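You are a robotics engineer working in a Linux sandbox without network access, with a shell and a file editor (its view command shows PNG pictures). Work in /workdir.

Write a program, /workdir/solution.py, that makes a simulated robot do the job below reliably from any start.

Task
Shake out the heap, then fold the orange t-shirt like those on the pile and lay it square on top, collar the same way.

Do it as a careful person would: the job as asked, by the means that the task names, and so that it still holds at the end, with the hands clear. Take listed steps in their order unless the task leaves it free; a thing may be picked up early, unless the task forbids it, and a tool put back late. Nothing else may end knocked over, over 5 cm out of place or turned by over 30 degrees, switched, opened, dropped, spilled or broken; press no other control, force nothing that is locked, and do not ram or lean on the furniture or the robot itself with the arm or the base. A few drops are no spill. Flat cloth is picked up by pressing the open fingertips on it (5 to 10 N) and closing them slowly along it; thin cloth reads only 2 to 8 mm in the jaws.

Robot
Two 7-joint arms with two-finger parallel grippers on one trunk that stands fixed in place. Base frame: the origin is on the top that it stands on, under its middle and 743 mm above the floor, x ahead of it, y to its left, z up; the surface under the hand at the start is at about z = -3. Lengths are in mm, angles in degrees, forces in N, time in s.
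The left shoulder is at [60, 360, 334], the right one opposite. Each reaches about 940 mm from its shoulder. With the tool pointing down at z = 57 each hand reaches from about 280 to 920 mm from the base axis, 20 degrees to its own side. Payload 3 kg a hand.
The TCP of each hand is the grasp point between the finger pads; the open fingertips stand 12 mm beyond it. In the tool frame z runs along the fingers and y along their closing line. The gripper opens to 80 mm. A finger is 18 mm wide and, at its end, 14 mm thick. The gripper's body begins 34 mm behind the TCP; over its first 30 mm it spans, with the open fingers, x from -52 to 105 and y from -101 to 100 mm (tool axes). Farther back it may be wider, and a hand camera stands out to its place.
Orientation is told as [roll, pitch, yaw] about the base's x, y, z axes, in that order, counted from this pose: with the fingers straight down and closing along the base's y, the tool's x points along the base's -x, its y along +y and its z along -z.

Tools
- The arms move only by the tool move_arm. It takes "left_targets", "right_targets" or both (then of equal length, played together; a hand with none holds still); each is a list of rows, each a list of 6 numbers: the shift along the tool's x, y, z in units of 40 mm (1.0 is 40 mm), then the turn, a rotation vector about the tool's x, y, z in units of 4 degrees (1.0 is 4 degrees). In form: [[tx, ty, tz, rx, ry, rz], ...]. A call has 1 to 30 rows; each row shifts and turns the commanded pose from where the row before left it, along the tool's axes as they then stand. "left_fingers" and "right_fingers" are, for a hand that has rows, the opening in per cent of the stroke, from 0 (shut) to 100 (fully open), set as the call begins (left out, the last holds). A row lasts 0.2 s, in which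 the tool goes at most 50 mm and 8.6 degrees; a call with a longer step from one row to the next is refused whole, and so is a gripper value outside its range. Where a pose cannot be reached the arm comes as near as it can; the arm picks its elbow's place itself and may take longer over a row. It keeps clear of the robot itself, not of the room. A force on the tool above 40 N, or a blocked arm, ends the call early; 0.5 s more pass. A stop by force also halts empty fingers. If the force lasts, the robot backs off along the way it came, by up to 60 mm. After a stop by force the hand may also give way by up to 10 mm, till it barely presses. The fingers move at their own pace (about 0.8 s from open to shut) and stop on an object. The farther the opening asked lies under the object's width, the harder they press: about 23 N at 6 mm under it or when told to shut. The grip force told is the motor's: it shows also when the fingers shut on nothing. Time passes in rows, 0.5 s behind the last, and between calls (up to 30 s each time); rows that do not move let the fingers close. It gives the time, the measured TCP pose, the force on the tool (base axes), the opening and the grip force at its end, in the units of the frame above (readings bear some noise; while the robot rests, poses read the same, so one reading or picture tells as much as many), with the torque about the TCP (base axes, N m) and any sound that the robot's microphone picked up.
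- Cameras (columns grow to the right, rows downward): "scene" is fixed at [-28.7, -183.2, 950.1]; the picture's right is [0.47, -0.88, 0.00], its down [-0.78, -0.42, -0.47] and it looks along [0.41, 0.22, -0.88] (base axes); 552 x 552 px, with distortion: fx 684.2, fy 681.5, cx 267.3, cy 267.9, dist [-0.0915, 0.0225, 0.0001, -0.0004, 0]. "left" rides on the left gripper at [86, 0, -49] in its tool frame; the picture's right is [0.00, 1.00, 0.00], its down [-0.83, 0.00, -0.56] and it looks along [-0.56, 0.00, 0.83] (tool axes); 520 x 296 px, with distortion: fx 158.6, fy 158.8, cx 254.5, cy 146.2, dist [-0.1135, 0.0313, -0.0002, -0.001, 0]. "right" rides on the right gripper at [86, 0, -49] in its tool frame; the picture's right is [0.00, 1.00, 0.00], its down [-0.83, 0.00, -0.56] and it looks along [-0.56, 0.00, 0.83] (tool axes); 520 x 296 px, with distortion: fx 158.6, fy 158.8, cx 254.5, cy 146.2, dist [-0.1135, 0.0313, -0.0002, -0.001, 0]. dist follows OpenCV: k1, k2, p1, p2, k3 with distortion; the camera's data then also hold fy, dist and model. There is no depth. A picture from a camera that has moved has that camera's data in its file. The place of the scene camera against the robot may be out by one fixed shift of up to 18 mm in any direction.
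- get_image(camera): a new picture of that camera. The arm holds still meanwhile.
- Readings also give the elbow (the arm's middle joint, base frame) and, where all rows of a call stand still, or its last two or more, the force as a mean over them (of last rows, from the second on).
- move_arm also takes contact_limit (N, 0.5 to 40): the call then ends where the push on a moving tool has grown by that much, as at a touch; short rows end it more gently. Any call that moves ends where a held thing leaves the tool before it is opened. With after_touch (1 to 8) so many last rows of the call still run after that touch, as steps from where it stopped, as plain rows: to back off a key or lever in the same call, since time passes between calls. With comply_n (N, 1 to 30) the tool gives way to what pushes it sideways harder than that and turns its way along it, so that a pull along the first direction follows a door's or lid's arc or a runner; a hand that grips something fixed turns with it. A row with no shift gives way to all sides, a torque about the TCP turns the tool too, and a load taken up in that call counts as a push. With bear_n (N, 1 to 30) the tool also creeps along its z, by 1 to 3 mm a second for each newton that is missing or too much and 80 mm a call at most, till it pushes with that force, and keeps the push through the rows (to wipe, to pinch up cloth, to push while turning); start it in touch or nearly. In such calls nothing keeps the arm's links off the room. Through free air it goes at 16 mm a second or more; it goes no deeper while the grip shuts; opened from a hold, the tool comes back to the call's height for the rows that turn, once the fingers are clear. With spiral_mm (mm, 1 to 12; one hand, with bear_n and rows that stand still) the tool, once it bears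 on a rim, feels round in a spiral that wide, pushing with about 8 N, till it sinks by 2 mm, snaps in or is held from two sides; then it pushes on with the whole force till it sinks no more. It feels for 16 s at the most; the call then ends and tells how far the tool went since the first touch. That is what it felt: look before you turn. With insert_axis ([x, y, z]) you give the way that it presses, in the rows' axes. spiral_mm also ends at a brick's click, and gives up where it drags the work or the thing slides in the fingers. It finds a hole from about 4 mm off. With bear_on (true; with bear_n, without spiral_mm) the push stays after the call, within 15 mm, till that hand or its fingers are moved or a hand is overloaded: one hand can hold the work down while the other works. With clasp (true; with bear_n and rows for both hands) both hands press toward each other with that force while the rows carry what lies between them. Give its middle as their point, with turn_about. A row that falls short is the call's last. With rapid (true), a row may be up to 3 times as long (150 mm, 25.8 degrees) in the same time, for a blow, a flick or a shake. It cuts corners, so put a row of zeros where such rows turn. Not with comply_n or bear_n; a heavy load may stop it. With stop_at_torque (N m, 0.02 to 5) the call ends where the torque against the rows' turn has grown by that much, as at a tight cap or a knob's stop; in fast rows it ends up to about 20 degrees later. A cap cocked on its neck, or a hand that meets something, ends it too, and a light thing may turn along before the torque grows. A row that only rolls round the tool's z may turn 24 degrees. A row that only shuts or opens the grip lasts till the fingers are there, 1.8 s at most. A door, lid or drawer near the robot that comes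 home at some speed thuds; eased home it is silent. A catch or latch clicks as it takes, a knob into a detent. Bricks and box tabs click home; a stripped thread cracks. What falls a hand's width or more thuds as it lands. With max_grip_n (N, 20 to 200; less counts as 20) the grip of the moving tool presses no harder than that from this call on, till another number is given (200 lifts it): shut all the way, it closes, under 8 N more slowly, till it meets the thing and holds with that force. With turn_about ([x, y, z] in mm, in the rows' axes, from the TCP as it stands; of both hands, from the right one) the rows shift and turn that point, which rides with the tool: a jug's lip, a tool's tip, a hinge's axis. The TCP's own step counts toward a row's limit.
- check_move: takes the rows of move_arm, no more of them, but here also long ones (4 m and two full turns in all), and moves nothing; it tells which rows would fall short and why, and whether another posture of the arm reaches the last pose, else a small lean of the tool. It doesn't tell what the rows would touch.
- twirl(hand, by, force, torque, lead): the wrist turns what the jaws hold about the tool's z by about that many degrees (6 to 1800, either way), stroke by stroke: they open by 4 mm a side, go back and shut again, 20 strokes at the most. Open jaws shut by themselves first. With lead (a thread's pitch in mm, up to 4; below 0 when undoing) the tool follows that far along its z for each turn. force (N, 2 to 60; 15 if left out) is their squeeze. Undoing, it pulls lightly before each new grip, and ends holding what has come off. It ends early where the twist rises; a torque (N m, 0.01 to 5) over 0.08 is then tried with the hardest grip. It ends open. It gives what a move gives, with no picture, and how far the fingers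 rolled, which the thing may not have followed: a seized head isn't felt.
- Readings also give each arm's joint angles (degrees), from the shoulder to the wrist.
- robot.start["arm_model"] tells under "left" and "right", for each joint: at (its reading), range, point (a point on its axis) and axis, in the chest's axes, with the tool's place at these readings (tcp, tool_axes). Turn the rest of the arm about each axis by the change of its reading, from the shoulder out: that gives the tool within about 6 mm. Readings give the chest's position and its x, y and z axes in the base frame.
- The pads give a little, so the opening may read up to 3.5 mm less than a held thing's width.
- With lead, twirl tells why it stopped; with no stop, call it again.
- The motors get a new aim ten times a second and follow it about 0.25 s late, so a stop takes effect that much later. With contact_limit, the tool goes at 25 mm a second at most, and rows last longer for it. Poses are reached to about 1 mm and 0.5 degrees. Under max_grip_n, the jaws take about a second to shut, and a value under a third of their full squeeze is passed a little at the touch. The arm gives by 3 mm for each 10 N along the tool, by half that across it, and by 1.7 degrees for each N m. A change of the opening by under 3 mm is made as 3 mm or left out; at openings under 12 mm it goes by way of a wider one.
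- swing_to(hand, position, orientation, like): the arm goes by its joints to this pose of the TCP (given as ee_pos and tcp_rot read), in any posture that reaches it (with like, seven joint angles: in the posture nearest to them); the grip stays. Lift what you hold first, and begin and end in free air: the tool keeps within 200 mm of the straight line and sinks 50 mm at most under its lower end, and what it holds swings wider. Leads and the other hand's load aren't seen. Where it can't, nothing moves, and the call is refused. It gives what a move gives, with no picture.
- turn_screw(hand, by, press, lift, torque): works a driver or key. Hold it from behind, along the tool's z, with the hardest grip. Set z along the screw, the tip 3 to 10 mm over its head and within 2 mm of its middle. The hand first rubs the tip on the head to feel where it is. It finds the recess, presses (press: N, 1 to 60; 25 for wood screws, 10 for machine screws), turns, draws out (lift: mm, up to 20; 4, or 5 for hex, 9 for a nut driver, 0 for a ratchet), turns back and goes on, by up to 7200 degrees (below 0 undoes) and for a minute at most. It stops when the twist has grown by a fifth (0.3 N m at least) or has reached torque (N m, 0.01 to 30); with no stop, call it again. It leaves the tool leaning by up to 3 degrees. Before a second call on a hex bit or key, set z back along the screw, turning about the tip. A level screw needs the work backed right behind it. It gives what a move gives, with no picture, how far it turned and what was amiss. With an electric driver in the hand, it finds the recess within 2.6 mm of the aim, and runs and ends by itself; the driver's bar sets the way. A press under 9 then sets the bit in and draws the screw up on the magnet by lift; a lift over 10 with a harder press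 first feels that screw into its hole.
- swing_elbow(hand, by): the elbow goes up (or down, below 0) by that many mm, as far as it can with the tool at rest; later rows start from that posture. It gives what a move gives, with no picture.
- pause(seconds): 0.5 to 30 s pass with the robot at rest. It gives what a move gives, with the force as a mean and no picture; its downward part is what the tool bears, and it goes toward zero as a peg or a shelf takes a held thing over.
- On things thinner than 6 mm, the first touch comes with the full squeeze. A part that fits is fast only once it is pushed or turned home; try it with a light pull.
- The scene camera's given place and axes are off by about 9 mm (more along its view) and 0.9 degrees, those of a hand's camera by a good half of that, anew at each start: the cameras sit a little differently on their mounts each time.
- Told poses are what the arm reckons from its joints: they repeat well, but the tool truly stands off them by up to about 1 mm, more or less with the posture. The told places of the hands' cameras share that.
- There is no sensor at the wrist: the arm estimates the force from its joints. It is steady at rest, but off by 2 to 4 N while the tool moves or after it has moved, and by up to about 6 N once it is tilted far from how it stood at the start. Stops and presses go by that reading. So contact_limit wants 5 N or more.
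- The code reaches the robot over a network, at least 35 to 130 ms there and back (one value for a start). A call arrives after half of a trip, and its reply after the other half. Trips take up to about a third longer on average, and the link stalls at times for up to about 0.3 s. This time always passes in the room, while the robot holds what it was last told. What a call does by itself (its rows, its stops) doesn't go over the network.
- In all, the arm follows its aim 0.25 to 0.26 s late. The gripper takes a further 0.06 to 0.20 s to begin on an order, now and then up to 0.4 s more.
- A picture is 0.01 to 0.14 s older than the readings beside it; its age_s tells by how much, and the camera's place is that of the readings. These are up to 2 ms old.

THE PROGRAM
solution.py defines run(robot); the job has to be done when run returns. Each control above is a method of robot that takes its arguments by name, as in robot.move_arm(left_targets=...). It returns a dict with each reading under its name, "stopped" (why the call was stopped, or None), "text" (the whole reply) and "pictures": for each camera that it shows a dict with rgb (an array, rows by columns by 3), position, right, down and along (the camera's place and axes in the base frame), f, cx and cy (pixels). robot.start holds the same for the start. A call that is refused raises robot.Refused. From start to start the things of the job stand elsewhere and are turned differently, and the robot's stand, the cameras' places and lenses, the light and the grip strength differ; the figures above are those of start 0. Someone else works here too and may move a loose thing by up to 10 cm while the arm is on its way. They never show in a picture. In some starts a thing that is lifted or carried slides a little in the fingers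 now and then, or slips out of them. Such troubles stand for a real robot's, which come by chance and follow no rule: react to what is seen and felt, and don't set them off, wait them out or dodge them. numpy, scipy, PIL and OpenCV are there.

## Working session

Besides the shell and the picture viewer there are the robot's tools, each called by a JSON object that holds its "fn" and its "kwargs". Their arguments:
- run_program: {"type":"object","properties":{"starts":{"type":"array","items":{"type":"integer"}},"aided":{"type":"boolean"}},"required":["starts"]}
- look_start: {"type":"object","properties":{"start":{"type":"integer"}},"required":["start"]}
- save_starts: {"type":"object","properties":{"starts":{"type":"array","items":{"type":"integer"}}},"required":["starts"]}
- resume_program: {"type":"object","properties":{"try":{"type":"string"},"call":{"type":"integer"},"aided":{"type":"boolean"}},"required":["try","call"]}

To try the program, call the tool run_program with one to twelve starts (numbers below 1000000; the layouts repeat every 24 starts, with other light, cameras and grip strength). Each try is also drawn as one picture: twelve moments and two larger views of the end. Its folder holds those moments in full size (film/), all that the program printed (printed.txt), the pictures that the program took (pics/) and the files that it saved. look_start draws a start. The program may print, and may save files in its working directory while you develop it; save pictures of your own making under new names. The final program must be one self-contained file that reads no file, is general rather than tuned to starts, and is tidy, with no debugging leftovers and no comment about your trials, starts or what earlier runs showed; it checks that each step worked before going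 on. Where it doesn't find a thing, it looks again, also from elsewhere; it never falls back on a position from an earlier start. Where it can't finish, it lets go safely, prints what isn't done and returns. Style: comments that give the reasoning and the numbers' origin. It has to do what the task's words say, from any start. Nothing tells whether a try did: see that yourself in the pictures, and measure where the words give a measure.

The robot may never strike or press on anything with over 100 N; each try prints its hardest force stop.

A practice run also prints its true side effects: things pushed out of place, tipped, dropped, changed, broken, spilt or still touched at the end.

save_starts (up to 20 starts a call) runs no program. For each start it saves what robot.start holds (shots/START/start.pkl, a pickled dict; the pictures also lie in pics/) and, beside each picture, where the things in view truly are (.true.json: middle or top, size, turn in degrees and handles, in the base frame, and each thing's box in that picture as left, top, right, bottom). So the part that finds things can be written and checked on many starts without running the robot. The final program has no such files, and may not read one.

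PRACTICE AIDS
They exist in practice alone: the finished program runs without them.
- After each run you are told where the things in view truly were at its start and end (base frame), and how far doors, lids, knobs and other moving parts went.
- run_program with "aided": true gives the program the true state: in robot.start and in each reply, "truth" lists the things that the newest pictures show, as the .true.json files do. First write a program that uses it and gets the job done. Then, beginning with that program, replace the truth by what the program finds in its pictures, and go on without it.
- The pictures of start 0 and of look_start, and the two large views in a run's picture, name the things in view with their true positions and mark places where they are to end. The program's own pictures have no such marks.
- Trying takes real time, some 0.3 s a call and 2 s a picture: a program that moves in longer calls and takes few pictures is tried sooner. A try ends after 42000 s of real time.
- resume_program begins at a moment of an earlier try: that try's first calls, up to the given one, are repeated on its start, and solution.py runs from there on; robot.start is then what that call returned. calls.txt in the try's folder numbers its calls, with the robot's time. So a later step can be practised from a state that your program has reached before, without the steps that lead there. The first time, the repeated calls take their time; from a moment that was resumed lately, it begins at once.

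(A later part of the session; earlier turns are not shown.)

```bash
cd /workdir; mkdir -p src; cat > src/10_base.py <<'E'
"""Shake out a crumpled t-shirt, fold it like those on the pile and lay it on top.

Lengths are in mm, angles in degrees, forces in N; places are in the base frame.
"""
import itertools

import cv2
import numpy as np
from scipy import ndimage, optimize
from scipy.spatial import cKDTree
from scipy.spatial.transform import Rotation

HANDS = ("left", "right")
SIDE = {"left": 1, "right": -1}
OTHER = {"left": "right", "right": "left"}


class Trouble(Exception):
    """A step did not work; the job looks at the shirt again and goes on from there."""


# ---------------------------------------------------------------- plane geometry

def norm(v):
    return np.linalg.norm(v, axis=-1)


def unit(v):
    v = np.asarray(v, float)
    return v / np.maximum(norm(v), 1e-9)[..., None]


def heading(angle):
    return np.array([np.cos(np.radians(angle)), np.sin(np.radians(angle))])


def angle_of(v):
    return np.degrees(np.arctan2(v[..., 1], v[..., 0]))


def wrap(angle):
    return (angle + 180) % 360 - 180


def left_of(v):
    return np.stack([-v[..., 1], v[..., 0]], -1)


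def at(xy, z):
    return np.array([xy[0], xy[1], z], float)


def box(x0, x1, y0, y1):
    return np.array([[x0, y0], [x1, y0], [x1, y1], [x0, y1]], float)


def outline_points(polygon, spacing):
    """Points at even spacing round a closed polygon."""
    ring = np.vstack([polygon, polygon[:1]])
    run = np.concatenate([[0], np.cumsum(norm(np.diff(ring, axis=0)))])
    marks = np.arange(0, run[-1], spacing)
    return np.stack([np.interp(marks, run, ring[:, k]) for k in (0, 1)], -1)


class Frame:
    """A place and heading on the table. For a shirt, x runs from hem to collar."""

    def __init__(self, origin, angle):
        self.origin, self.angle = np.array(origin, float), float(angle)
        self.x = heading(angle)
        self.y = left_of(self.x)

    def to_base(self, local):
        return self.origin + np.asarray(local, float) @ np.array([self.x, self.y])

    def to_local(self, xy):
        return (np.asarray(xy, float) - self.origin) @ np.array([self.x, self.y]).T


class Grid:
    """A square top-down map; rows run along the base's x, columns along its y."""

    def __init__(self, centre, reach, cell):
        self.cell = cell
        self.corner = np.asarray(centre, float) - reach
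        self.shape = (int(2 * reach / cell) + 1,) * 2
        self.xy = self.corner + cell * np.moveaxis(np.indices(self.shape), 0, -1)

    def index(self, xy):
        return (np.asarray(xy, float) - self.corner) / self.cell

    def sample(self, values, xy):
        where = np.moveaxis(self.index(np.atleast_2d(xy)), -1, 0)
        return ndimage.map_coordinates(values, where, order=1, mode="nearest", output=float)

    def fill(self, *polygons):
        mask = np.zeros(self.shape, np.uint8)
        for polygon in polygons:
            cv2.fillPoly(mask, [np.int32(self.index(polygon)[:, ::-1] * 16)], 1, shift=4)
        return mask > 0

    def depth_in(self, mask):
        """Distance to the mask's edge: positive inside it, negative outside."""
        inside, outside = (cv2.distanceTransform(np.uint8(m), cv2.DIST_L2, 5) for m in (mask, ~mask))
        return np.where(mask, inside - 0.5, 0.5 - outside) * self.cell

    def outline(self, mask):
        rings = cv2.findContours(np.uint8(mask), cv2.RETR_EXTERNAL, cv2.CHAIN_APPROX_NONE)[0]
        return self.corner + self.cell * max(rings, key=cv2.contourArea)[:, 0, ::-1]


def largest_part(mask):
    labels, count = ndimage.label(mask)
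    return labels == 1 + np.bincount(labels.ravel())[1:].argmax() if count else mask


def opened(mask, size):
    """The mask without what is thinner than size cells."""
    disc = cv2.getStructuringElement(cv2.MORPH_ELLIPSE, (size, size))
    return cv2.morphologyEx(np.uint8(mask), cv2.MORPH_OPEN, disc) > 0


E
cat > src/30_vision.py <<'E'
# ---------------------------------------------------------------- pictures

# The cameras pass light through a filmic tone curve and the sRGB gamma. With both undone,
# log(red / green) is nearly the same for one material in light and in shadow: about 0.3 on
# the floor, 0.5 on the table and 1.75 times the table's value on the cloth.
_LIGHT = np.geomspace(1e-3, 7, 2000)
_TONE = _LIGHT * (2.51 * _LIGHT + 0.03) / (_LIGHT * (2.43 * _LIGHT + 0.59) + 0.14)
_GREY = 255 * np.where(_TONE < 0.0031308, 12.92 * _TONE, 1.055 * _TONE ** (1 / 2.4) - 0.055)
CLOTH_OVER_TABLE = 1.75

# Where a true-mounted hand camera sees the open fingertips (column of the inner edge, row of
# the top edge; the mean over many mountings), and how far they are along its view.
FINGERTIP_PIXELS = np.array([[193.9, 197.05], [315.1, 197.05]])
FINGERTIP_DEPTH = 97.0


def log_light(rgb):
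    smooth = cv2.GaussianBlur(np.float32(rgb), (0, 0), 0.7)
    return np.float32(np.interp(smooth, _GREY, np.log(_LIGHT + 0.004)))


def undistort(picture, pixels):
    matrix = np.array([[picture["f"], 0, picture["cx"]], [0, picture["fy"], picture["cy"]], [0, 0, 1]])
    return cv2.undistortPoints(np.float64(pixels)[:, None], matrix, np.float64(picture["dist"]))[:, 0]


class HandCamera:
    """A hand camera's mounting error, blind pixels and table colour, from its own pictures."""

    def __init__(self, pictures):
        # The hand is grey in every picture; all else is wood-coloured in at least one.
        smooth = [cv2.GaussianBlur(np.float32(p["rgb"]), (0, 0), 0.7) for p in pictures]
        colour = np.max([s[..., 0] - s[..., 2] for s in smooth], axis=0)
        tips = np.array([self._fingertip(colour, *tip) for tip in FINGERTIP_PIXELS])
        if np.abs(tips - FINGERTIP_PIXELS).max() > 24 or abs(tips[0, 1] - tips[1, 1]) > 6:
            tips = FINGERTIP_PIXELS
        # The fingertips are so near that they show the camera's shift, hardly its tilt.
        due, seen = (undistort(pictures[0], t) for t in (FINGERTIP_PIXELS, tips))
        depth = FINGERTIP_DEPTH * np.ptp(due[:, 0]) / np.ptp(seen[:, 0])
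        self.shift = FINGERTIP_DEPTH * np.append(due.mean(0), 1) - depth * np.append(seen.mean(0), 1)

        blind = np.zeros(colour.shape, np.uint8)
        finger = np.array([[7, -7], [-32, -7], [-130, 95], [-25, 95], [7, 40]])
        for tip, mirror in zip(tips, (1, -1)):
            cv2.fillPoly(blind, [np.int32(tip + finger * [mirror, 1])], 1)
        body = np.flatnonzero(np.median(colour[225:, 215:295], axis=1)
                              < 0.65 * np.median(colour[180:220, 215:295]))
        blind[225 + (body[0] if len(body) else 70) - 12:] = 1
        self.blind = blind > 0

        # The robot stands on the table, so there is table between and before its arms' feet.
        ahead = Grid((250, 0), 220, 10).xy
        self.table_colour = np.nanmedian([View(p, self).on_plane("redness", ahead, 0) for p in pictures])

    @staticmethod
    def _fingertip(colour, column, row, zoom=4):
        inward = 1 if column < colour.shape[1] / 2 else -1
        left, top = int(column - 15 * inward - 40), int(row - 26)
        window = cv2.resize(colour[top:top + 70, left:left + 80], None, fx=zoom, fy=zoom)
        grey = window < np.percentile(window, [6, 60]).mean()
        rows, columns = np.nonzero(largest_part(opened(grey, 4 * zoom + 1)))
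        if not len(rows):
            return np.zeros(2)
        edge = columns.max() if inward > 0 else columns.min()
        return np.array([left, top]) + (np.array([edge, rows.min()]) + 0.5) / zoom - 0.5


class View:
    """One picture of a hand camera, to be read at places in the base frame."""

    def __init__(self, picture, camera):
        self.picture, self.camera = picture, camera
        self.axes = np.array([picture[k] for k in ("right", "down", "along")], float)
        self.position = picture["position"] + camera.shift @ self.axes
        light = log_light(picture["rgb"])
        light[camera.blind] = np.nan
        self.layers = {"redness": light[..., 0] - light[..., 1], "light": light[..., 1]}

    def on_plane(self, layer, xy, z):
        """A layer's values at these places on a level plane; NaN where they aren't seen."""
        picture = self.picture
        ray = (xy - self.position[:2]) @ self.axes[:, :2].T + (z - self.position[2]) * self.axes[:, 2]
        depth = np.maximum(ray[..., 2], 1)
        x, y = ray[..., 0] / depth, ray[..., 1] / depth
        k1, k2, p1, p2, k3 = picture["dist"]
        r2 = x * x + y * y
        bulge = 1 + r2 * (k1 + r2 * (k2 + r2 * k3))
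        column = (x * bulge + 2 * p1 * x * y + p2 * (r2 + 2 * x * x)) * picture["f"] + picture["cx"]
        row = (y * bulge + p1 * (r2 + 2 * y * y) + 2 * p2 * x * y) * picture["fy"] + picture["cy"]
        column, row = (np.float32(np.clip(v, -9, 9999)) for v in (column, row))
        return cv2.remap(self.layers[layer], column, row, cv2.INTER_LINEAR,
                         borderMode=cv2.BORDER_CONSTANT, borderValue=np.nan)

    def orange(self, xy, z):
        """1 on cloth, 0 on the table, about -0.5 on the floor, -1.3 on grey, less on blue."""
        return (self.on_plane("redness", xy, z) / self.camera.table_colour - 1) / (CLOTH_OVER_TABLE - 1)


def mean_seen(maps, unseen=0.0):
    """The mean of several maps over those that show each place."""
    count = np.isfinite(maps).sum(0)
    return np.where(count, np.nansum(maps, 0) / np.maximum(count, 1), unseen)


def best_match(grid, values, pattern, reach, angles):
    """The frame in which pattern(local places) agrees best with a map, and how well."""
    patch = Grid((0, 0), grid.cell * round(reach / grid.cell), grid.cell)
    found = []
    for angle in angles:
        kernel = np.float32(pattern(Frame((0, 0), angle).to_local(patch.xy)))
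        score = cv2.filter2D(np.float32(values), -1, kernel, borderType=cv2.BORDER_CONSTANT)
        best = np.unravel_index(score.argmax(), score.shape)
        found.append((Frame(grid.xy[best], angle), score[best]))
    return max(found, key=lambda match: match[1])


def depth_in_box(local, size):
    return (np.asarray(size) / 2 - np.abs(local)).min(-1)


# ---------------------------------------------------------------- table and pile

TABLE_SIZE = (1200, 800)          # measured in top-down maps


def find_table(views):
    """The table top: wood just inside its edges and something else just outside."""
    grid = Grid((250, 0), 1100, 10)
    maps = np.array([view.orange(grid.xy, 0) for view in views])
    maps[maps < -0.95] = np.nan       # the grey robot hides what is behind it
    wood = mean_seen(np.clip(maps + 0.3, -0.25, 0.25))

    def edges(local):
        depth = depth_in_box(local, TABLE_SIZE)
        return np.clip(depth / 10, -1, 1) * (np.abs(depth) < 50) + 0.15 * (depth > 0)

    rough, _ = best_match(grid, wood, edges, 800, range(0, 180, 4))
    return best_match(grid, wood, edges, 800, rough.angle + np.arange(-3, 3.1, 0.75))[0]


# The folded shirts on the pile, in the frame of the top one (x toward the collar).
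PILE_SIZE = (244, 215)
PILE_HEIGHT = 40
DISC_X, DISC_RADIUS = -14, 23     # the print: a white disc over three blue bars
BARS = ((-52, 50), (-70, 37), (-88, 20))      # each bar's x and half length


def print_pattern(local):
    """Weights that add up to 0 on plain cloth and to about 1 on the print."""
    x, y = local[..., 0], local[..., 1]
    from_disc = np.hypot(x - DISC_X, y)
    disc, ring = from_disc < DISC_RADIUS - 3, (abs(from_disc - 42) < 12) & (x > DISC_X - 15)
    bars = (abs(x + 70) < 22) & (abs(y) < 36 + 0.8 * (x + 70))
    beside = (abs(x + 70) < 30) & (abs(abs(y) - 72) < 12)
    return sum(weight * part / part.sum() for weight, part in
               ((0.25, ring), (-0.25, disc), (0.25, beside), (-0.25, bars)))


def find_pile(views, table_z, grid, allowed, angles=range(0, 360, 10)):
    """The top shirt of the pile, roughly: a cloth rectangle that bears the print."""
    maps = np.array([view.orange(grid.xy, table_z + PILE_HEIGHT) for view in views])
    for layer in maps:
        cloth = ndimage.binary_fill_holes(ndimage.binary_closing(layer > 0.45, iterations=2))
        layer[(layer < -0.6) & ~cloth] = np.nan       # grey that is not the print: the robot
    orange = np.where(allowed, mean_seen(np.clip(maps, -1, 1)), 0)

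    def pile(local):
        depth = depth_in_box(local, PILE_SIZE) - 8
        inside, outside = (depth > 0) & (depth < 35), (depth < 0) & (depth > -35)
        return inside / inside.sum() - 0.5 * outside / outside.sum() + print_pattern(local)

    return best_match(grid, orange, pile, 210, angles)


E
cat > dev/build.sh <<'E'
#!/bin/bash
# build.sh [devhook.py]: joins the parts into solution.py
cd /workdir; cat src/[0-9]*.py > dev/sol.py; cat dev/sol.py "$@" > solution.py; python3 -m py_compile solution.py
E
chmod +x dev/build.sh; dev/build.sh
cat > dev/t1.py <<'E'
import sys,time,pickle; sys.path.insert(0,'dev')
from geo import *
from sol import *
from tile import tile
ims=[]; LAY={}
for s in range(24):
    P=survey(s); t0=time.time()
    cl=HandCamera([P[i] for i in (0,2,4)]); cr=HandCamera([P[i] for i in (1,3,5)])
    V=[View(P[i],(cl,cr)[i%2]) for i in range(6)]
    tb=find_table(V); t1=time.time()
    g=Grid(tb.origin,760,6)
    pile,sc=find_pile(V,-3,g,depth_in_box(tb.to_local(g.xy),TABLE_SIZE)>-20)
    T=pickle.load(open(glob.glob(f'runs/00[67]_start{s}/truth.pkl')[0],'rb'))
    tp=[t for t in T.values() if t['name'].startswith('folded') and t['centre'][2]>15]
    e=''
    if tp:
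        f=Frame(tp[0]['centre'][:2],tp[0]['yaw']+90); e=(f.to_local(pile.origin).round(),wrap(pile.angle-f.angle))
    print(s,tb.origin,tb.angle,pile.origin,pile.angle,round(float(sc),2),e,round(cl.table_colour,2),round(t1-t0,1),round(time.time()-t1,1))
    LAY[s]=(tb.origin,tb.angle,pile.origin,pile.angle)
    g=Grid((200,0),800,6.5)
    m=mean_seen(np.array([v.orange(g.xy,0) for v in V]),-2)
    im=cv2.applyColorMap(np.clip((m+1.2)*110,0,255).astype(np.uint8),cv2.COLORMAP_TURBO)
    for f,(a,b) in ((tb,TABLE_SIZE),(pile,PILE_SIZE)):
        cv2.polylines(im,[np.int32(g.index(f.to_base(box(-a/2,a/2,-b/2,b/2)))[:,::-1])],True,(255,255,255))
    cv2.polylines(im,[np.int32(g.index(pile.to_base([[0,0],[122,0]]))[:,::-1])],True,(255,255,255))
    ims.append(im[::-1,::-1])
tile(ims,6,'view/a.jpg',list(range(24))); pickle.dump(LAY,open('dev/lay.pkl','wb'))
E
python3 dev/t1.py
```

```text
0 [ 330. -220.] 146.5 [ 524. -566.] 30.0 1.28 (array([1., 5.]), -3.0) 0.64 0.5 0.1
1 [270.  90.] 52.0 [602. 194.] 150.0 1.33 (array([-8.,  6.]), -5.0) 0.5 0.5 0.1
2 [320. -30.] 104.75 [454. 356.] 210.0 1.23 (array([-9.,  2.]), -2.0) 0.56 0.5 0.1
3 [320. 130.] 35.25 [676. 162.] 140.0 1.19 (array([-6.,  9.]), 0.0) 0.46 0.5 0.1
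4 [270. 100.] 39.25 [590. 180.] 110.0 1.42 (array([-10.,   5.]), 2.0) 0.52 0.5 0.1
5 [110.   0.] 40.0 [-212.  -70.] 320.0 0.82  0.52 0.5 0.1
6 [300. 110.] 42.5 [584. 136.] 150.0 1.41 (array([-6.,  9.]), 0.0) 0.38 0.5 0.1
7 [ 280. -180.] 136.75 [ 426. -490.] 70.0 0.97 (array([-16.,   3.]), 3.0) 0.57 0.5 0.1
8 [210.  50.] 84.0 [398. 250.] 190.0 1.25 (array([-7., 10.]), -1.0) 0.63 0.5 0.1
9 [190.  70.] 88.0 [342. 276.] 200.0 1.41 (array([-3.,  3.]), -6.0) 0.55 0.5 0.1
10 [330. 140.] 36.0 [698. 130.] 120.0 1.48 (array([-11.,   6.]), -3.0) 0.51 0.5 0.1
11 [180.  30.] 31.25 [-184.  -64.] 290.0 0.75  0.6 0.5 0.1
12 [270. 180.] 41.5 [584. 212.] 150.0 1.54 (array([-10.,  11.]), 4.0) 0.48 0.5 0.1
13 [360. 160.] 33.75 [656. 102.] 140.0 1.51 (array([-6.,  1.]), -6.0) 0.44 0.5 0.1
14 [ 20. -20.] 37.5 [-326.  -48.] 300.0 1.08  0.61 0.5 0.1
15 [120.  20.] 42.5 [-268.  -44.] 320.0 1.18  0.44 0.5 0.1
16 [140.  20.] 45.75 [-170. -140.] 310.0 0.98  0.73 0.5 0.1
17 [160.  10.] 42.5 [-192. -156.] 320.0 1.1  0.63 0.5 0.1
18 [160.   0.] 47.25 [-198. -148.] 330.0 1.02  0.63 0.5 0.1
19 [180. 130.] 84.0 [404. 360.] 150.0 1.51 (array([-9.,  8.]), -2.0) 0.52 0.5 0.1
20 [240. -50.] 95.25 [380. 252.] 170.0 1.37 (array([-8.,  3.]), -4.0) 0.57 0.5 0.1
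21 [190. 120.] 102.5 [306. 404.] 200.0 1.51 (array([-3.,  6.]), -6.0) 0.55 0.5 0.1
22 [100. -50.] 44.0 [-180. -156.] 340.0 1.04  0.45 0.5 0.1
23 [ 270. -100.] 136.0 [ 326. -362.] 40.0 1.31 (array([-4.,  4.]), 2.0) 0.65 0.5 0.1
```

View /workdir/view/a.jpg

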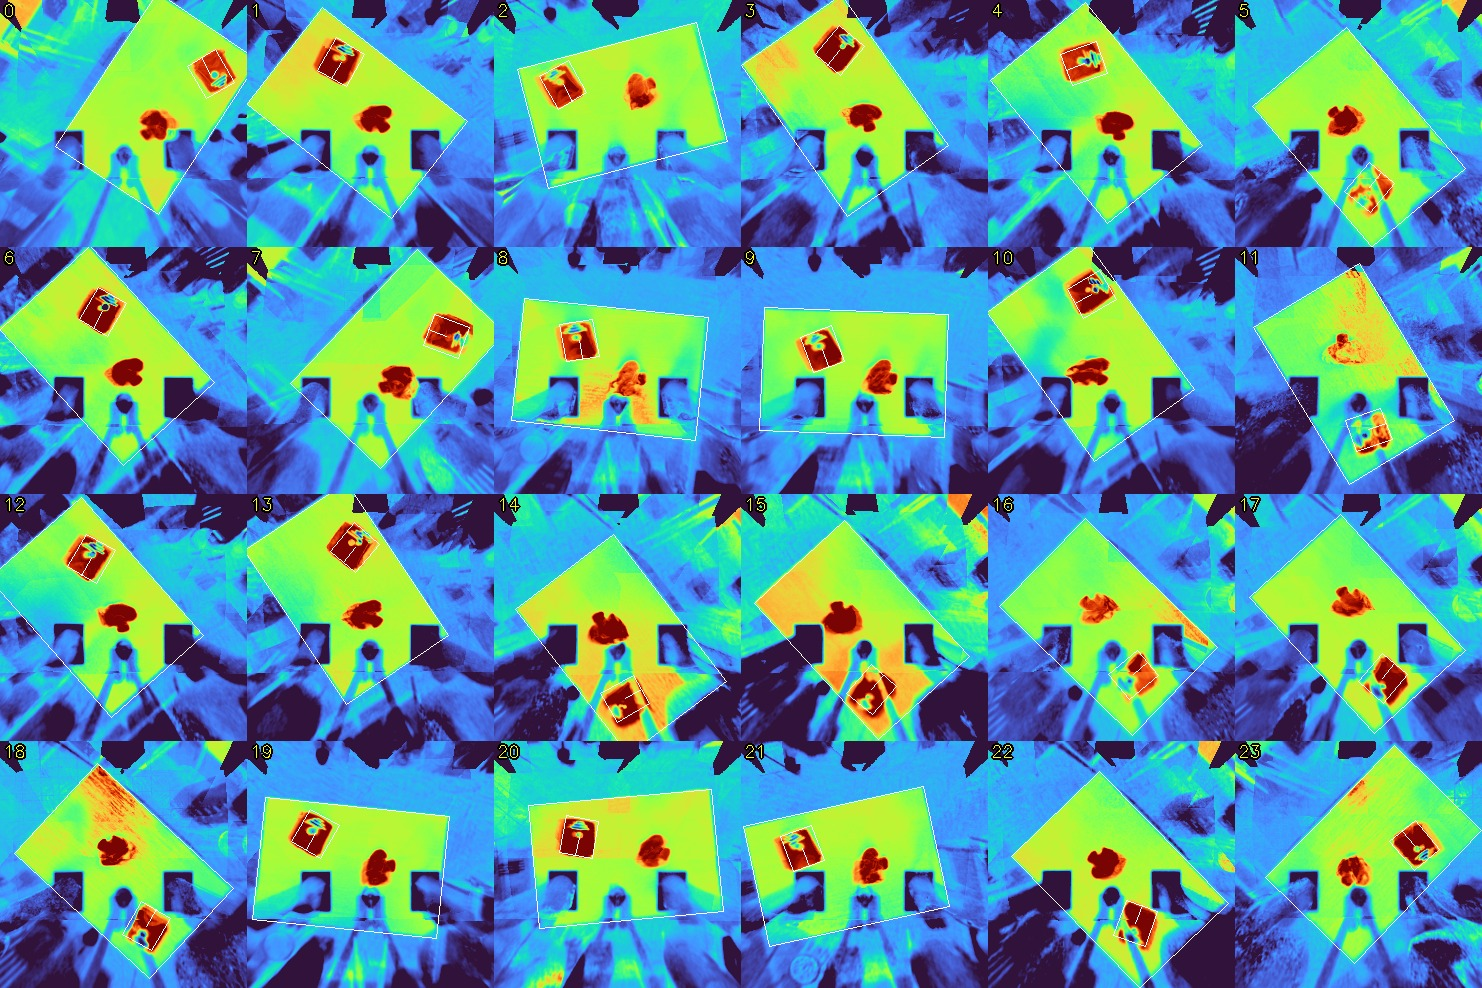

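```bash
cd /workdir; cat > dev/t2.py <<'E'
import sys,time,pickle; sys.path.insert(0,'dev')
from geo import *
from sol import *
LAY=pickle.load(open('dev/lay.pkl','rb')); D=[]
for s in range(24):
    P=survey(s); tb=Frame(*LAY[s][:2]); pile=Frame(*LAY[s][2:])
    T=pickle.load(open(glob.glob(f'runs/00[67]_start{s}/truth.pkl')[0],'rb'))
    heap=np.array([t for t in T.values() if t['name'].startswith('orange')][0]['centre'][:2])
    for idx in ((0,2,4,6,9),(1,3,5,7,10)):
        c=HandCamera([P[i] for i in idx[:3]]); row=[]
        for i in idx:
            v=View(P[i],c); a=cv2.GaussianBlur(np.float32(P[i]['rgb']),(0,0),1.0); a[c.blind]=np.nan
            for k in range(3): v.layers[k]=np.ascontiguousarray(a[...,k])
            g=Grid((300,0),700,6); get=lambda z:np.stack([v.on_plane(k,g.xy,z) for k in range(3)],-1)
            m=(depth_in_box(tb.to_local(g.xy),TABLE_SIZE)>30)&(g.xy[...,0]>60)
            for z in (0,45,100):
                q=v.position[:2]+(g.xy-v.position[:2])*(1-z/v.position[2])
                m&=norm(q-heap)>150
                if z<50: m&=depth_in_box(pile.to_local(q),PILE_SIZE)<-35
            t=get(-3)[m]; cl=get(50)[norm(g.xy-heap)<50]
            l=pile.to_local(g.xy)
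            if pile.origin[0]>0: cl=np.vstack([cl,get(38)[(abs(l[...,0]-50)<25)&(abs(l[...,1])<70)]])
            row.append((t[np.isfinite(t[:,0])],cl[np.isfinite(cl[:,0])]))
        D.append((s,row))
pickle.dump(D,open('dev/colours.pkl','wb'))
E
python3 dev/t2.py; cat > dev/t3.py <<'E'
import pickle,numpy as np
D=pickle.load(open('dev/colours.pkl','rb'))
T=np.vstack([t for s,r in D for t,c in r]); C=np.vstack([c for s,r in D for t,c in r])
T=T[T[:,0]-T[:,2]>np.minimum(20,T[:,1]*.5)]
G=np.array([5,15,30,60,90,120,150,180,210,235,250])
for A in (T,C):
    for a,b in ((0,1),(1,2)): print([round(float(np.median((A[:,a]-A[:,b])[abs(A[:,1]-g)<5]))) if (abs(A[:,1]-g)<5).sum()>20 else None for g in G])
arc=lambda g:np.interp(g,[0,15,30,60,90,120,150,180,210,235,255],[8,14,21,33,40,41,37,32,25,17,9])
arb=lambda g:np.interp(g,[0,15,30,60,90,120,150,180,210,235,255],[4,8,16,30,42,52,57,58,56,48,35])
knots=np.arange(0,256,17.)
for k in (0,.15,.3,.45):
  for adapt in (0,1):
    res=[]
    for s,r in D:
        f=lambda A:(A[:,0]-A[:,1])/arc(A[:,1]); fb=lambda A:(A[:,1]-A[:,2])/arb(A[:,1])
        A=np.vstack([t for t,c in r[:3]]); A=A[f(A)>.55]; lev=np.median(f(A)); lb=np.median(fb(A))
        F=lambda A:f(A)/lev-k*(np.clip(fb(A)/lb,.5,1.3)-1)
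        L=np.ones(len(knots))
        if adapt:
            ok=[(abs(A[:,1]-g)<12).sum()>100 for g in knots]
            L=np.interp(knots,knots[ok],[np.median(F(A)[abs(A[:,1]-g)<12]) for g in knots[ok]])
        for t,c in r:
            sc=lambda A:F(A)/np.interp(A[:,1],knots,L)
            c=c[c[:,1]<225]
            if len(c)>50: res.append((np.percentile(sc(t),99.5),np.percentile(sc(c),5),np.median(sc(c)),s))
    res=np.array(res); print(k,adapt,'table hi',np.percentile(res[:,0],[50,95,100]).round(2),'cloth lo',np.percentile(res[:,1],[0,2,5,50]).round(2),'cloth med',np.percentile(res[:,2],[0,5,50,95]).round(2),res[res[:,1].argsort()[:6],3])
E
python3 dev/t3.py
```

```text
[3, 7, 18, 25, 34, 38, 35, 30, 25, 17, 3]
[3, 7, 17, 25, 34, 42, 49, 52, 46, 59, 22]
[23, 33, 42, 58, 68, 69, 62, 52, 44, 21, 0]
[5, 11, 19, 32, 43, 53, 63, 68, 69, 53, 38]
0 0 table hi [1.12 1.31 1.43] cloth lo [1.12 1.2  1.29 1.59] cloth med [1.36 1.48 1.83 2.16] [11. 11. 11. 11. 11. 16.]
0 1 table hi [1.11 1.33 1.59] cloth lo [1.08 1.14 1.33 1.6 ] cloth med [1.34 1.47 1.83 2.17] [11. 18. 11. 11. 11. 16.]
0.15 0 table hi [1.12 1.3  1.4 ] cloth lo [1.13 1.21 1.29 1.57] cloth med [1.38 1.46 1.79 2.12] [11. 11. 11. 11. 11. 18.]
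0.15 1 table hi [1.1 1.3 1.5] cloth lo [1.07 1.16 1.34 1.58] cloth med [1.34 1.45 1.8  2.12] [18. 11. 11. 11. 11. 11.]
0.3 0 table hi [1.11 1.27 1.38] cloth lo [1.11 1.22 1.32 1.56] cloth med [1.35 1.44 1.76 2.09] [11. 11. 18. 11. 11. 11.]
0.3 1 table hi [1.09 1.28 1.47] cloth lo [1.05 1.18 1.32 1.57] cloth med [1.33 1.43 1.75 2.07] [18. 11. 11. 11. 11. 11.]
0.45 0 table hi [1.11 1.26 1.37] cloth lo [1.08 1.22 1.31 1.53] cloth med [1.33 1.42 1.72 2.05] [11. 18. 11. 11. 11. 14.]
0.45 1 table hi [1.09 1.25 1.45] cloth lo [1.03 1.19 1.3  1.55] cloth med [1.31 1.42 1.72 2.01] [18. 11. 11. 11. 11. 11.]
```

```bash
cd /workdir; cat > dev/t4.py <<'E'
import sys; sys.path.insert(0,'dev')
from geo import *
from tile import tile
# side view of the pole (plane y=0) and the plates from above
ims=[]
for f in ('runs/004_start2/pics/021_left','runs/005_start50/pics/034_right'):
    p=load(f); Z,X=np.meshgrid(np.arange(1000,-50,-2.),np.arange(-200,200,2.),indexing='ij')
    uv,d=project(p,np.stack([X,0*X,Z],-1)); uv=np.float32(np.clip(uv,-9,9999))
    a=cv2.remap(p['rgb'],uv[...,0],uv[...,1],cv2.INTER_CUBIC); a[::50]//=2; a[:,::50]//=2; ims.append(a[...,::-1])
a=np.median([ortho(survey(s)[8],-250,275,-550,550,1,0)[0] for s in (1,4,6,13,18,19,20,21,23)],0).astype(np.uint8); a[25::50]//=2; a[:,::50]//=2
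cv2.imwrite('view/a.jpg',np.hstack(ims+[a[...,::-1]]))
E
python3 dev/t4.py
```

```text
(no output)
```

View /workdir/view/a.jpg

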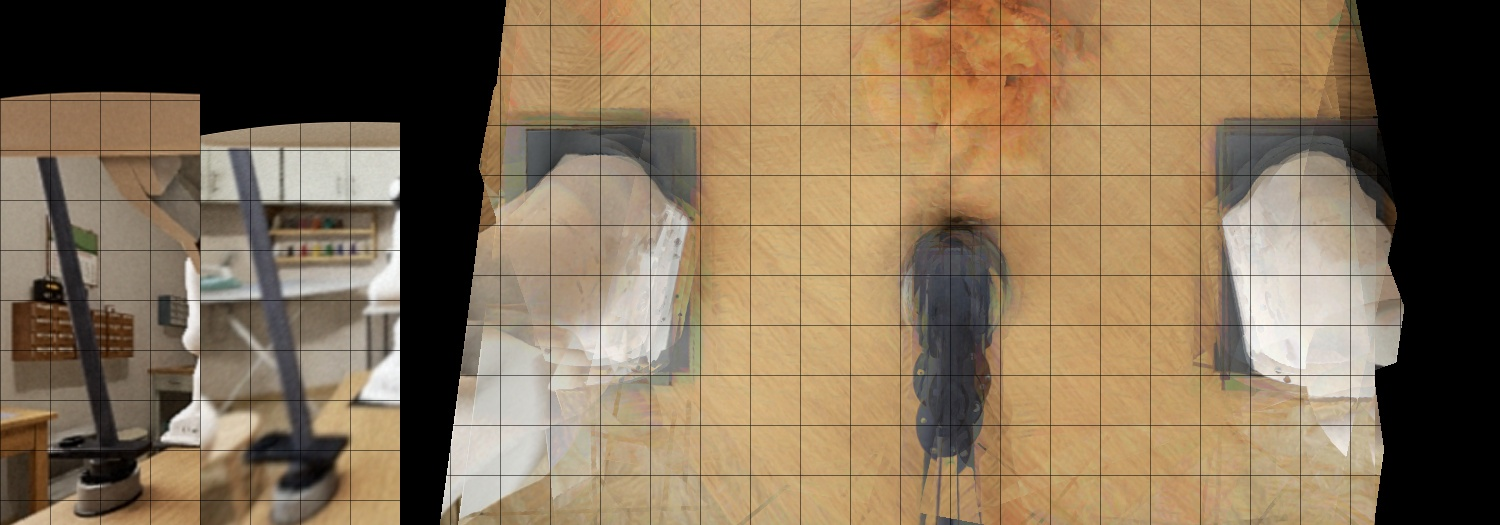

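```bash
cd /workdir && cat dev/build.sh && cat src/10_base.py && cat src/30_vision.py
```

```text
#!/bin/bash
# build.sh [devhook.py]: joins the parts into solution.py
cd /workdir; cat src/[0-9]*.py > dev/sol.py; cat dev/sol.py "$@" > solution.py; python3 -m py_compile solution.py
"""Shake out a crumpled t-shirt, fold it like those on the pile and lay it on top.

Lengths are in mm, angles in degrees, forces in N; places are in the base frame.
"""
import itertools

import cv2
import numpy as np
from scipy import ndimage, optimize
from scipy.spatial import cKDTree
from scipy.spatial.transform import Rotation

HANDS = ("left", "right")
SIDE = {"left": 1, "right": -1}
OTHER = {"left": "right", "right": "left"}


class Trouble(Exception):
    """A step did not work; the job looks at the shirt again and goes on from there."""


# ---------------------------------------------------------------- plane geometry

def norm(v):
    return np.linalg.norm(v, axis=-1)


def unit(v):
    v = np.asarray(v, float)
    return v / np.maximum(norm(v), 1e-9)[..., None]


def heading(angle):
    return np.array([np.cos(np.radians(angle)), np.sin(np.radians(angle))])


def angle_of(v):
    return np.degrees(np.arctan2(v[..., 1], v[..., 0]))


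def wrap(angle):
    return (angle + 180) % 360 - 180


def left_of(v):
    return np.stack([-v[..., 1], v[..., 0]], -1)


def at(xy, z):
    return np.array([xy[0], xy[1], z], float)


def box(x0, x1, y0, y1):
    return np.array([[x0, y0], [x1, y0], [x1, y1], [x0, y1]], float)


def outline_points(polygon, spacing):
    """Points at even spacing round a closed polygon."""
    ring = np.vstack([polygon, polygon[:1]])
    run = np.concatenate([[0], np.cumsum(norm(np.diff(ring, axis=0)))])
    marks = np.arange(0, run[-1], spacing)
    return np.stack([np.interp(marks, run, ring[:, k]) for k in (0, 1)], -1)


class Frame:
    """A place and heading on the table. For a shirt, x runs from hem to collar."""

    def __init__(self, origin, angle):
        self.origin, self.angle = np.array(origin, float), float(angle)
        self.x = heading(angle)
        self.y = left_of(self.x)

    def to_base(self, local):
        return self.origin + np.asarray(local, float) @ np.array([self.x, self.y])

    def to_local(self, xy):
        return (np.asarray(xy, float) - self.origin) @ np.array([self.x, self.y]).T


class Grid:
    """A square top-down map; rows run along the base's x, columns along its y."""

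    def __init__(self, centre, reach, cell):
        self.cell = cell
        self.corner = np.asarray(centre, float) - reach
        self.shape = (int(2 * reach / cell) + 1,) * 2
        self.xy = self.corner + cell * np.moveaxis(np.indices(self.shape), 0, -1)

    def index(self, xy):
        return (np.asarray(xy, float) - self.corner) / self.cell

    def sample(self, values, xy):
        where = np.moveaxis(self.index(np.atleast_2d(xy)), -1, 0)
        return ndimage.map_coordinates(values, where, order=1, mode="nearest", output=float)

    def fill(self, *polygons):
        mask = np.zeros(self.shape, np.uint8)
        for polygon in polygons:
            cv2.fillPoly(mask, [np.int32(self.index(polygon)[:, ::-1] * 16)], 1, shift=4)
        return mask > 0

    def depth_in(self, mask):
        """Distance to the mask's edge: positive inside it, negative outside."""
        inside, outside = (cv2.distanceTransform(np.uint8(m), cv2.DIST_L2, 5) for m in (mask, ~mask))
        return np.where(mask, inside - 0.5, 0.5 - outside) * self.cell

    def outline(self, mask):
        rings = cv2.findContours(np.uint8(mask), cv2.RETR_EXTERNAL, cv2.CHAIN_APPROX_NONE)[0]
        return self.corner + self.cell * max(rings, key=cv2.contourArea)[:, 0, ::-1]


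def largest_part(mask):
    labels, count = ndimage.label(mask)
    return labels == 1 + np.bincount(labels.ravel())[1:].argmax() if count else mask


def opened(mask, size):
    """The mask without what is thinner than size cells."""
    disc = cv2.getStructuringElement(cv2.MORPH_ELLIPSE, (size, size))
    return cv2.morphologyEx(np.uint8(mask), cv2.MORPH_OPEN, disc) > 0


# ---------------------------------------------------------------- pictures

# The cameras pass light through a filmic tone curve and the sRGB gamma. With both undone,
# log(red / green) is nearly the same for one material in light and in shadow: about 0.3 on
# the floor, 0.5 on the table and 1.75 times the table's value on the cloth.
_LIGHT = np.geomspace(1e-3, 7, 2000)
_TONE = _LIGHT * (2.51 * _LIGHT + 0.03) / (_LIGHT * (2.43 * _LIGHT + 0.59) + 0.14)
_GREY = 255 * np.where(_TONE < 0.0031308, 12.92 * _TONE, 1.055 * _TONE ** (1 / 2.4) - 0.055)
CLOTH_OVER_TABLE = 1.75

# Where a true-mounted hand camera sees the open fingertips (column of the inner edge, row of
# the top edge; the mean over many mountings), and how far they are along its view.
FINGERTIP_PIXELS = np.array([[193.9, 197.05], [315.1, 197.05]])
FINGERTIP_DEPTH = 97.0


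def log_light(rgb):
    smooth = cv2.GaussianBlur(np.float32(rgb), (0, 0), 0.7)
    return np.float32(np.interp(smooth, _GREY, np.log(_LIGHT + 0.004)))


def undistort(picture, pixels):
    matrix = np.array([[picture["f"], 0, picture["cx"]], [0, picture["fy"], picture["cy"]], [0, 0, 1]])
    return cv2.undistortPoints(np.float64(pixels)[:, None], matrix, np.float64(picture["dist"]))[:, 0]


class HandCamera:
    """A hand camera's mounting error, blind pixels and table colour, from its own pictures."""

    def __init__(self, pictures):
        # The hand is grey in every picture; all else is wood-coloured in at least one.
        smooth = [cv2.GaussianBlur(np.float32(p["rgb"]), (0, 0), 0.7) for p in pictures]
        colour = np.max([s[..., 0] - s[..., 2] for s in smooth], axis=0)
        tips = np.array([self._fingertip(colour, *tip) for tip in FINGERTIP_PIXELS])
        if np.abs(tips - FINGERTIP_PIXELS).max() > 24 or abs(tips[0, 1] - tips[1, 1]) > 6:
            tips = FINGERTIP_PIXELS
        # The fingertips are so near that they show the camera's shift, hardly its tilt.
        due, seen = (undistort(pictures[0], t) for t in (FINGERTIP_PIXELS, tips))
        depth = FINGERTIP_DEPTH * np.ptp(due[:, 0]) / np.ptp(seen[:, 0])
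        self.shift = FINGERTIP_DEPTH * np.append(due.mean(0), 1) - depth * np.append(seen.mean(0), 1)

        blind = np.zeros(colour.shape, np.uint8)
        finger = np.array([[7, -7], [-32, -7], [-130, 95], [-25, 95], [7, 40]])
        for tip, mirror in zip(tips, (1, -1)):
            cv2.fillPoly(blind, [np.int32(tip + finger * [mirror, 1])], 1)
        body = np.flatnonzero(np.median(colour[225:, 215:295], axis=1)
                              < 0.65 * np.median(colour[180:220, 215:295]))
        blind[225 + (body[0] if len(body) else 70) - 12:] = 1
        self.blind = blind > 0

        # The robot stands on the table, so there is table between and before its arms' feet.
        ahead = Grid((250, 0), 220, 10).xy
        self.table_colour = np.nanmedian([View(p, self).on_plane("redness", ahead, 0) for p in pictures])

    @staticmethod
    def _fingertip(colour, column, row, zoom=4):
        inward = 1 if column < colour.shape[1] / 2 else -1
        left, top = int(column - 15 * inward - 40), int(row - 26)
        window = cv2.resize(colour[top:top + 70, left:left + 80], None, fx=zoom, fy=zoom)
        grey = window < np.percentile(window, [6, 60]).mean()
        rows, columns = np.nonzero(largest_part(opened(grey, 4 * zoom + 1)))
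        if not len(rows):
            return np.zeros(2)
        edge = columns.max() if inward > 0 else columns.min()
        return np.array([left, top]) + (np.array([edge, rows.min()]) + 0.5) / zoom - 0.5


class View:
    """One picture of a hand camera, to be read at places in the base frame."""

    def __init__(self, picture, camera):
        self.picture, self.camera = picture, camera
        self.axes = np.array([picture[k] for k in ("right", "down", "along")], float)
        self.position = picture["position"] + camera.shift @ self.axes
        light = log_light(picture["rgb"])
        light[camera.blind] = np.nan
        self.layers = {"redness": light[..., 0] - light[..., 1], "light": light[..., 1]}

    def on_plane(self, layer, xy, z):
        """A layer's values at these places on a level plane; NaN where they aren't seen."""
        picture = self.picture
        ray = (xy - self.position[:2]) @ self.axes[:, :2].T + (z - self.position[2]) * self.axes[:, 2]
        depth = np.maximum(ray[..., 2], 1)
        x, y = ray[..., 0] / depth, ray[..., 1] / depth
        k1, k2, p1, p2, k3 = picture["dist"]
        r2 = x * x + y * y
        bulge = 1 + r2 * (k1 + r2 * (k2 + r2 * k3))
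        column = (x * bulge + 2 * p1 * x * y + p2 * (r2 + 2 * x * x)) * picture["f"] + picture["cx"]
        row = (y * bulge + p1 * (r2 + 2 * y * y) + 2 * p2 * x * y) * picture["fy"] + picture["cy"]
        column, row = (np.float32(np.clip(v, -9, 9999)) for v in (column, row))
        return cv2.remap(self.layers[layer], column, row, cv2.INTER_LINEAR,
                         borderMode=cv2.BORDER_CONSTANT, borderValue=np.nan)

    def orange(self, xy, z):
        """1 on cloth, 0 on the table, about -0.5 on the floor, -1.3 on grey, less on blue."""
        return (self.on_plane("redness", xy, z) / self.camera.table_colour - 1) / (CLOTH_OVER_TABLE - 1)


def mean_seen(maps, unseen=0.0):
    """The mean of several maps over those that show each place."""
    count = np.isfinite(maps).sum(0)
    return np.where(count, np.nansum(maps, 0) / np.maximum(count, 1), unseen)


def best_match(grid, values, pattern, reach, angles):
    """The frame in which pattern(local places) agrees best with a map, and how well."""
    patch = Grid((0, 0), grid.cell * round(reach / grid.cell), grid.cell)
    found = []
    for angle in angles:
        kernel = np.float32(pattern(Frame((0, 0), angle).to_local(patch.xy)))
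        score = cv2.filter2D(np.float32(values), -1, kernel, borderType=cv2.BORDER_CONSTANT)
        best = np.unravel_index(score.argmax(), score.shape)
        found.append((Frame(grid.xy[best], angle), score[best]))
    return max(found, key=lambda match: match[1])


def depth_in_box(local, size):
    return (np.asarray(size) / 2 - np.abs(local)).min(-1)


# ---------------------------------------------------------------- table and pile

TABLE_SIZE = (1200, 800)          # measured in top-down maps


def find_table(views):
    """The table top: wood just inside its edges and something else just outside."""
    grid = Grid((250, 0), 1100, 10)
    maps = np.array([view.orange(grid.xy, 0) for view in views])
    maps[maps < -0.95] = np.nan       # the grey robot hides what is behind it
    wood = mean_seen(np.clip(maps + 0.3, -0.25, 0.25))

    def edges(local):
        depth = depth_in_box(local, TABLE_SIZE)
        return np.clip(depth / 10, -1, 1) * (np.abs(depth) < 50) + 0.15 * (depth > 0)

    rough, _ = best_match(grid, wood, edges, 800, range(0, 180, 4))
    return best_match(grid, wood, edges, 800, rough.angle + np.arange(-3, 3.1, 0.75))[0]


# The folded shirts on the pile, in the frame of the top one (x toward the collar).
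PILE_SIZE = (244, 215)
PILE_HEIGHT = 40
DISC_X, DISC_RADIUS = -14, 23     # the print: a white disc over three blue bars
BARS = ((-52, 50), (-70, 37), (-88, 20))      # each bar's x and half length


def print_pattern(local):
    """Weights that add up to 0 on plain cloth and to about 1 on the print."""
    x, y = local[..., 0], local[..., 1]
    from_disc = np.hypot(x - DISC_X, y)
    disc, ring = from_disc < DISC_RADIUS - 3, (abs(from_disc - 42) < 12) & (x > DISC_X - 15)
    bars = (abs(x + 70) < 22) & (abs(y) < 36 + 0.8 * (x + 70))
    beside = (abs(x + 70) < 30) & (abs(abs(y) - 72) < 12)
    return sum(weight * part / part.sum() for weight, part in
               ((0.25, ring), (-0.25, disc), (0.25, beside), (-0.25, bars)))


def find_pile(views, table_z, grid, allowed, angles=range(0, 360, 10)):
    """The top shirt of the pile, roughly: a cloth rectangle that bears the print."""
    maps = np.array([view.orange(grid.xy, table_z + PILE_HEIGHT) for view in views])
    for layer in maps:
        cloth = ndimage.binary_fill_holes(ndimage.binary_closing(layer > 0.45, iterations=2))
        layer[(layer < -0.6) & ~cloth] = np.nan       # grey that is not the print: the robot
    orange = np.where(allowed, mean_seen(np.clip(maps, -1, 1)), 0)

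    def pile(local):
        depth = depth_in_box(local, PILE_SIZE) - 8
        inside, outside = (depth > 0) & (depth < 35), (depth < 0) & (depth > -35)
        return inside / inside.sum() - 0.5 * outside / outside.sum() + print_pattern(local)

    return best_match(grid, orange, pile, 210, angles)
```

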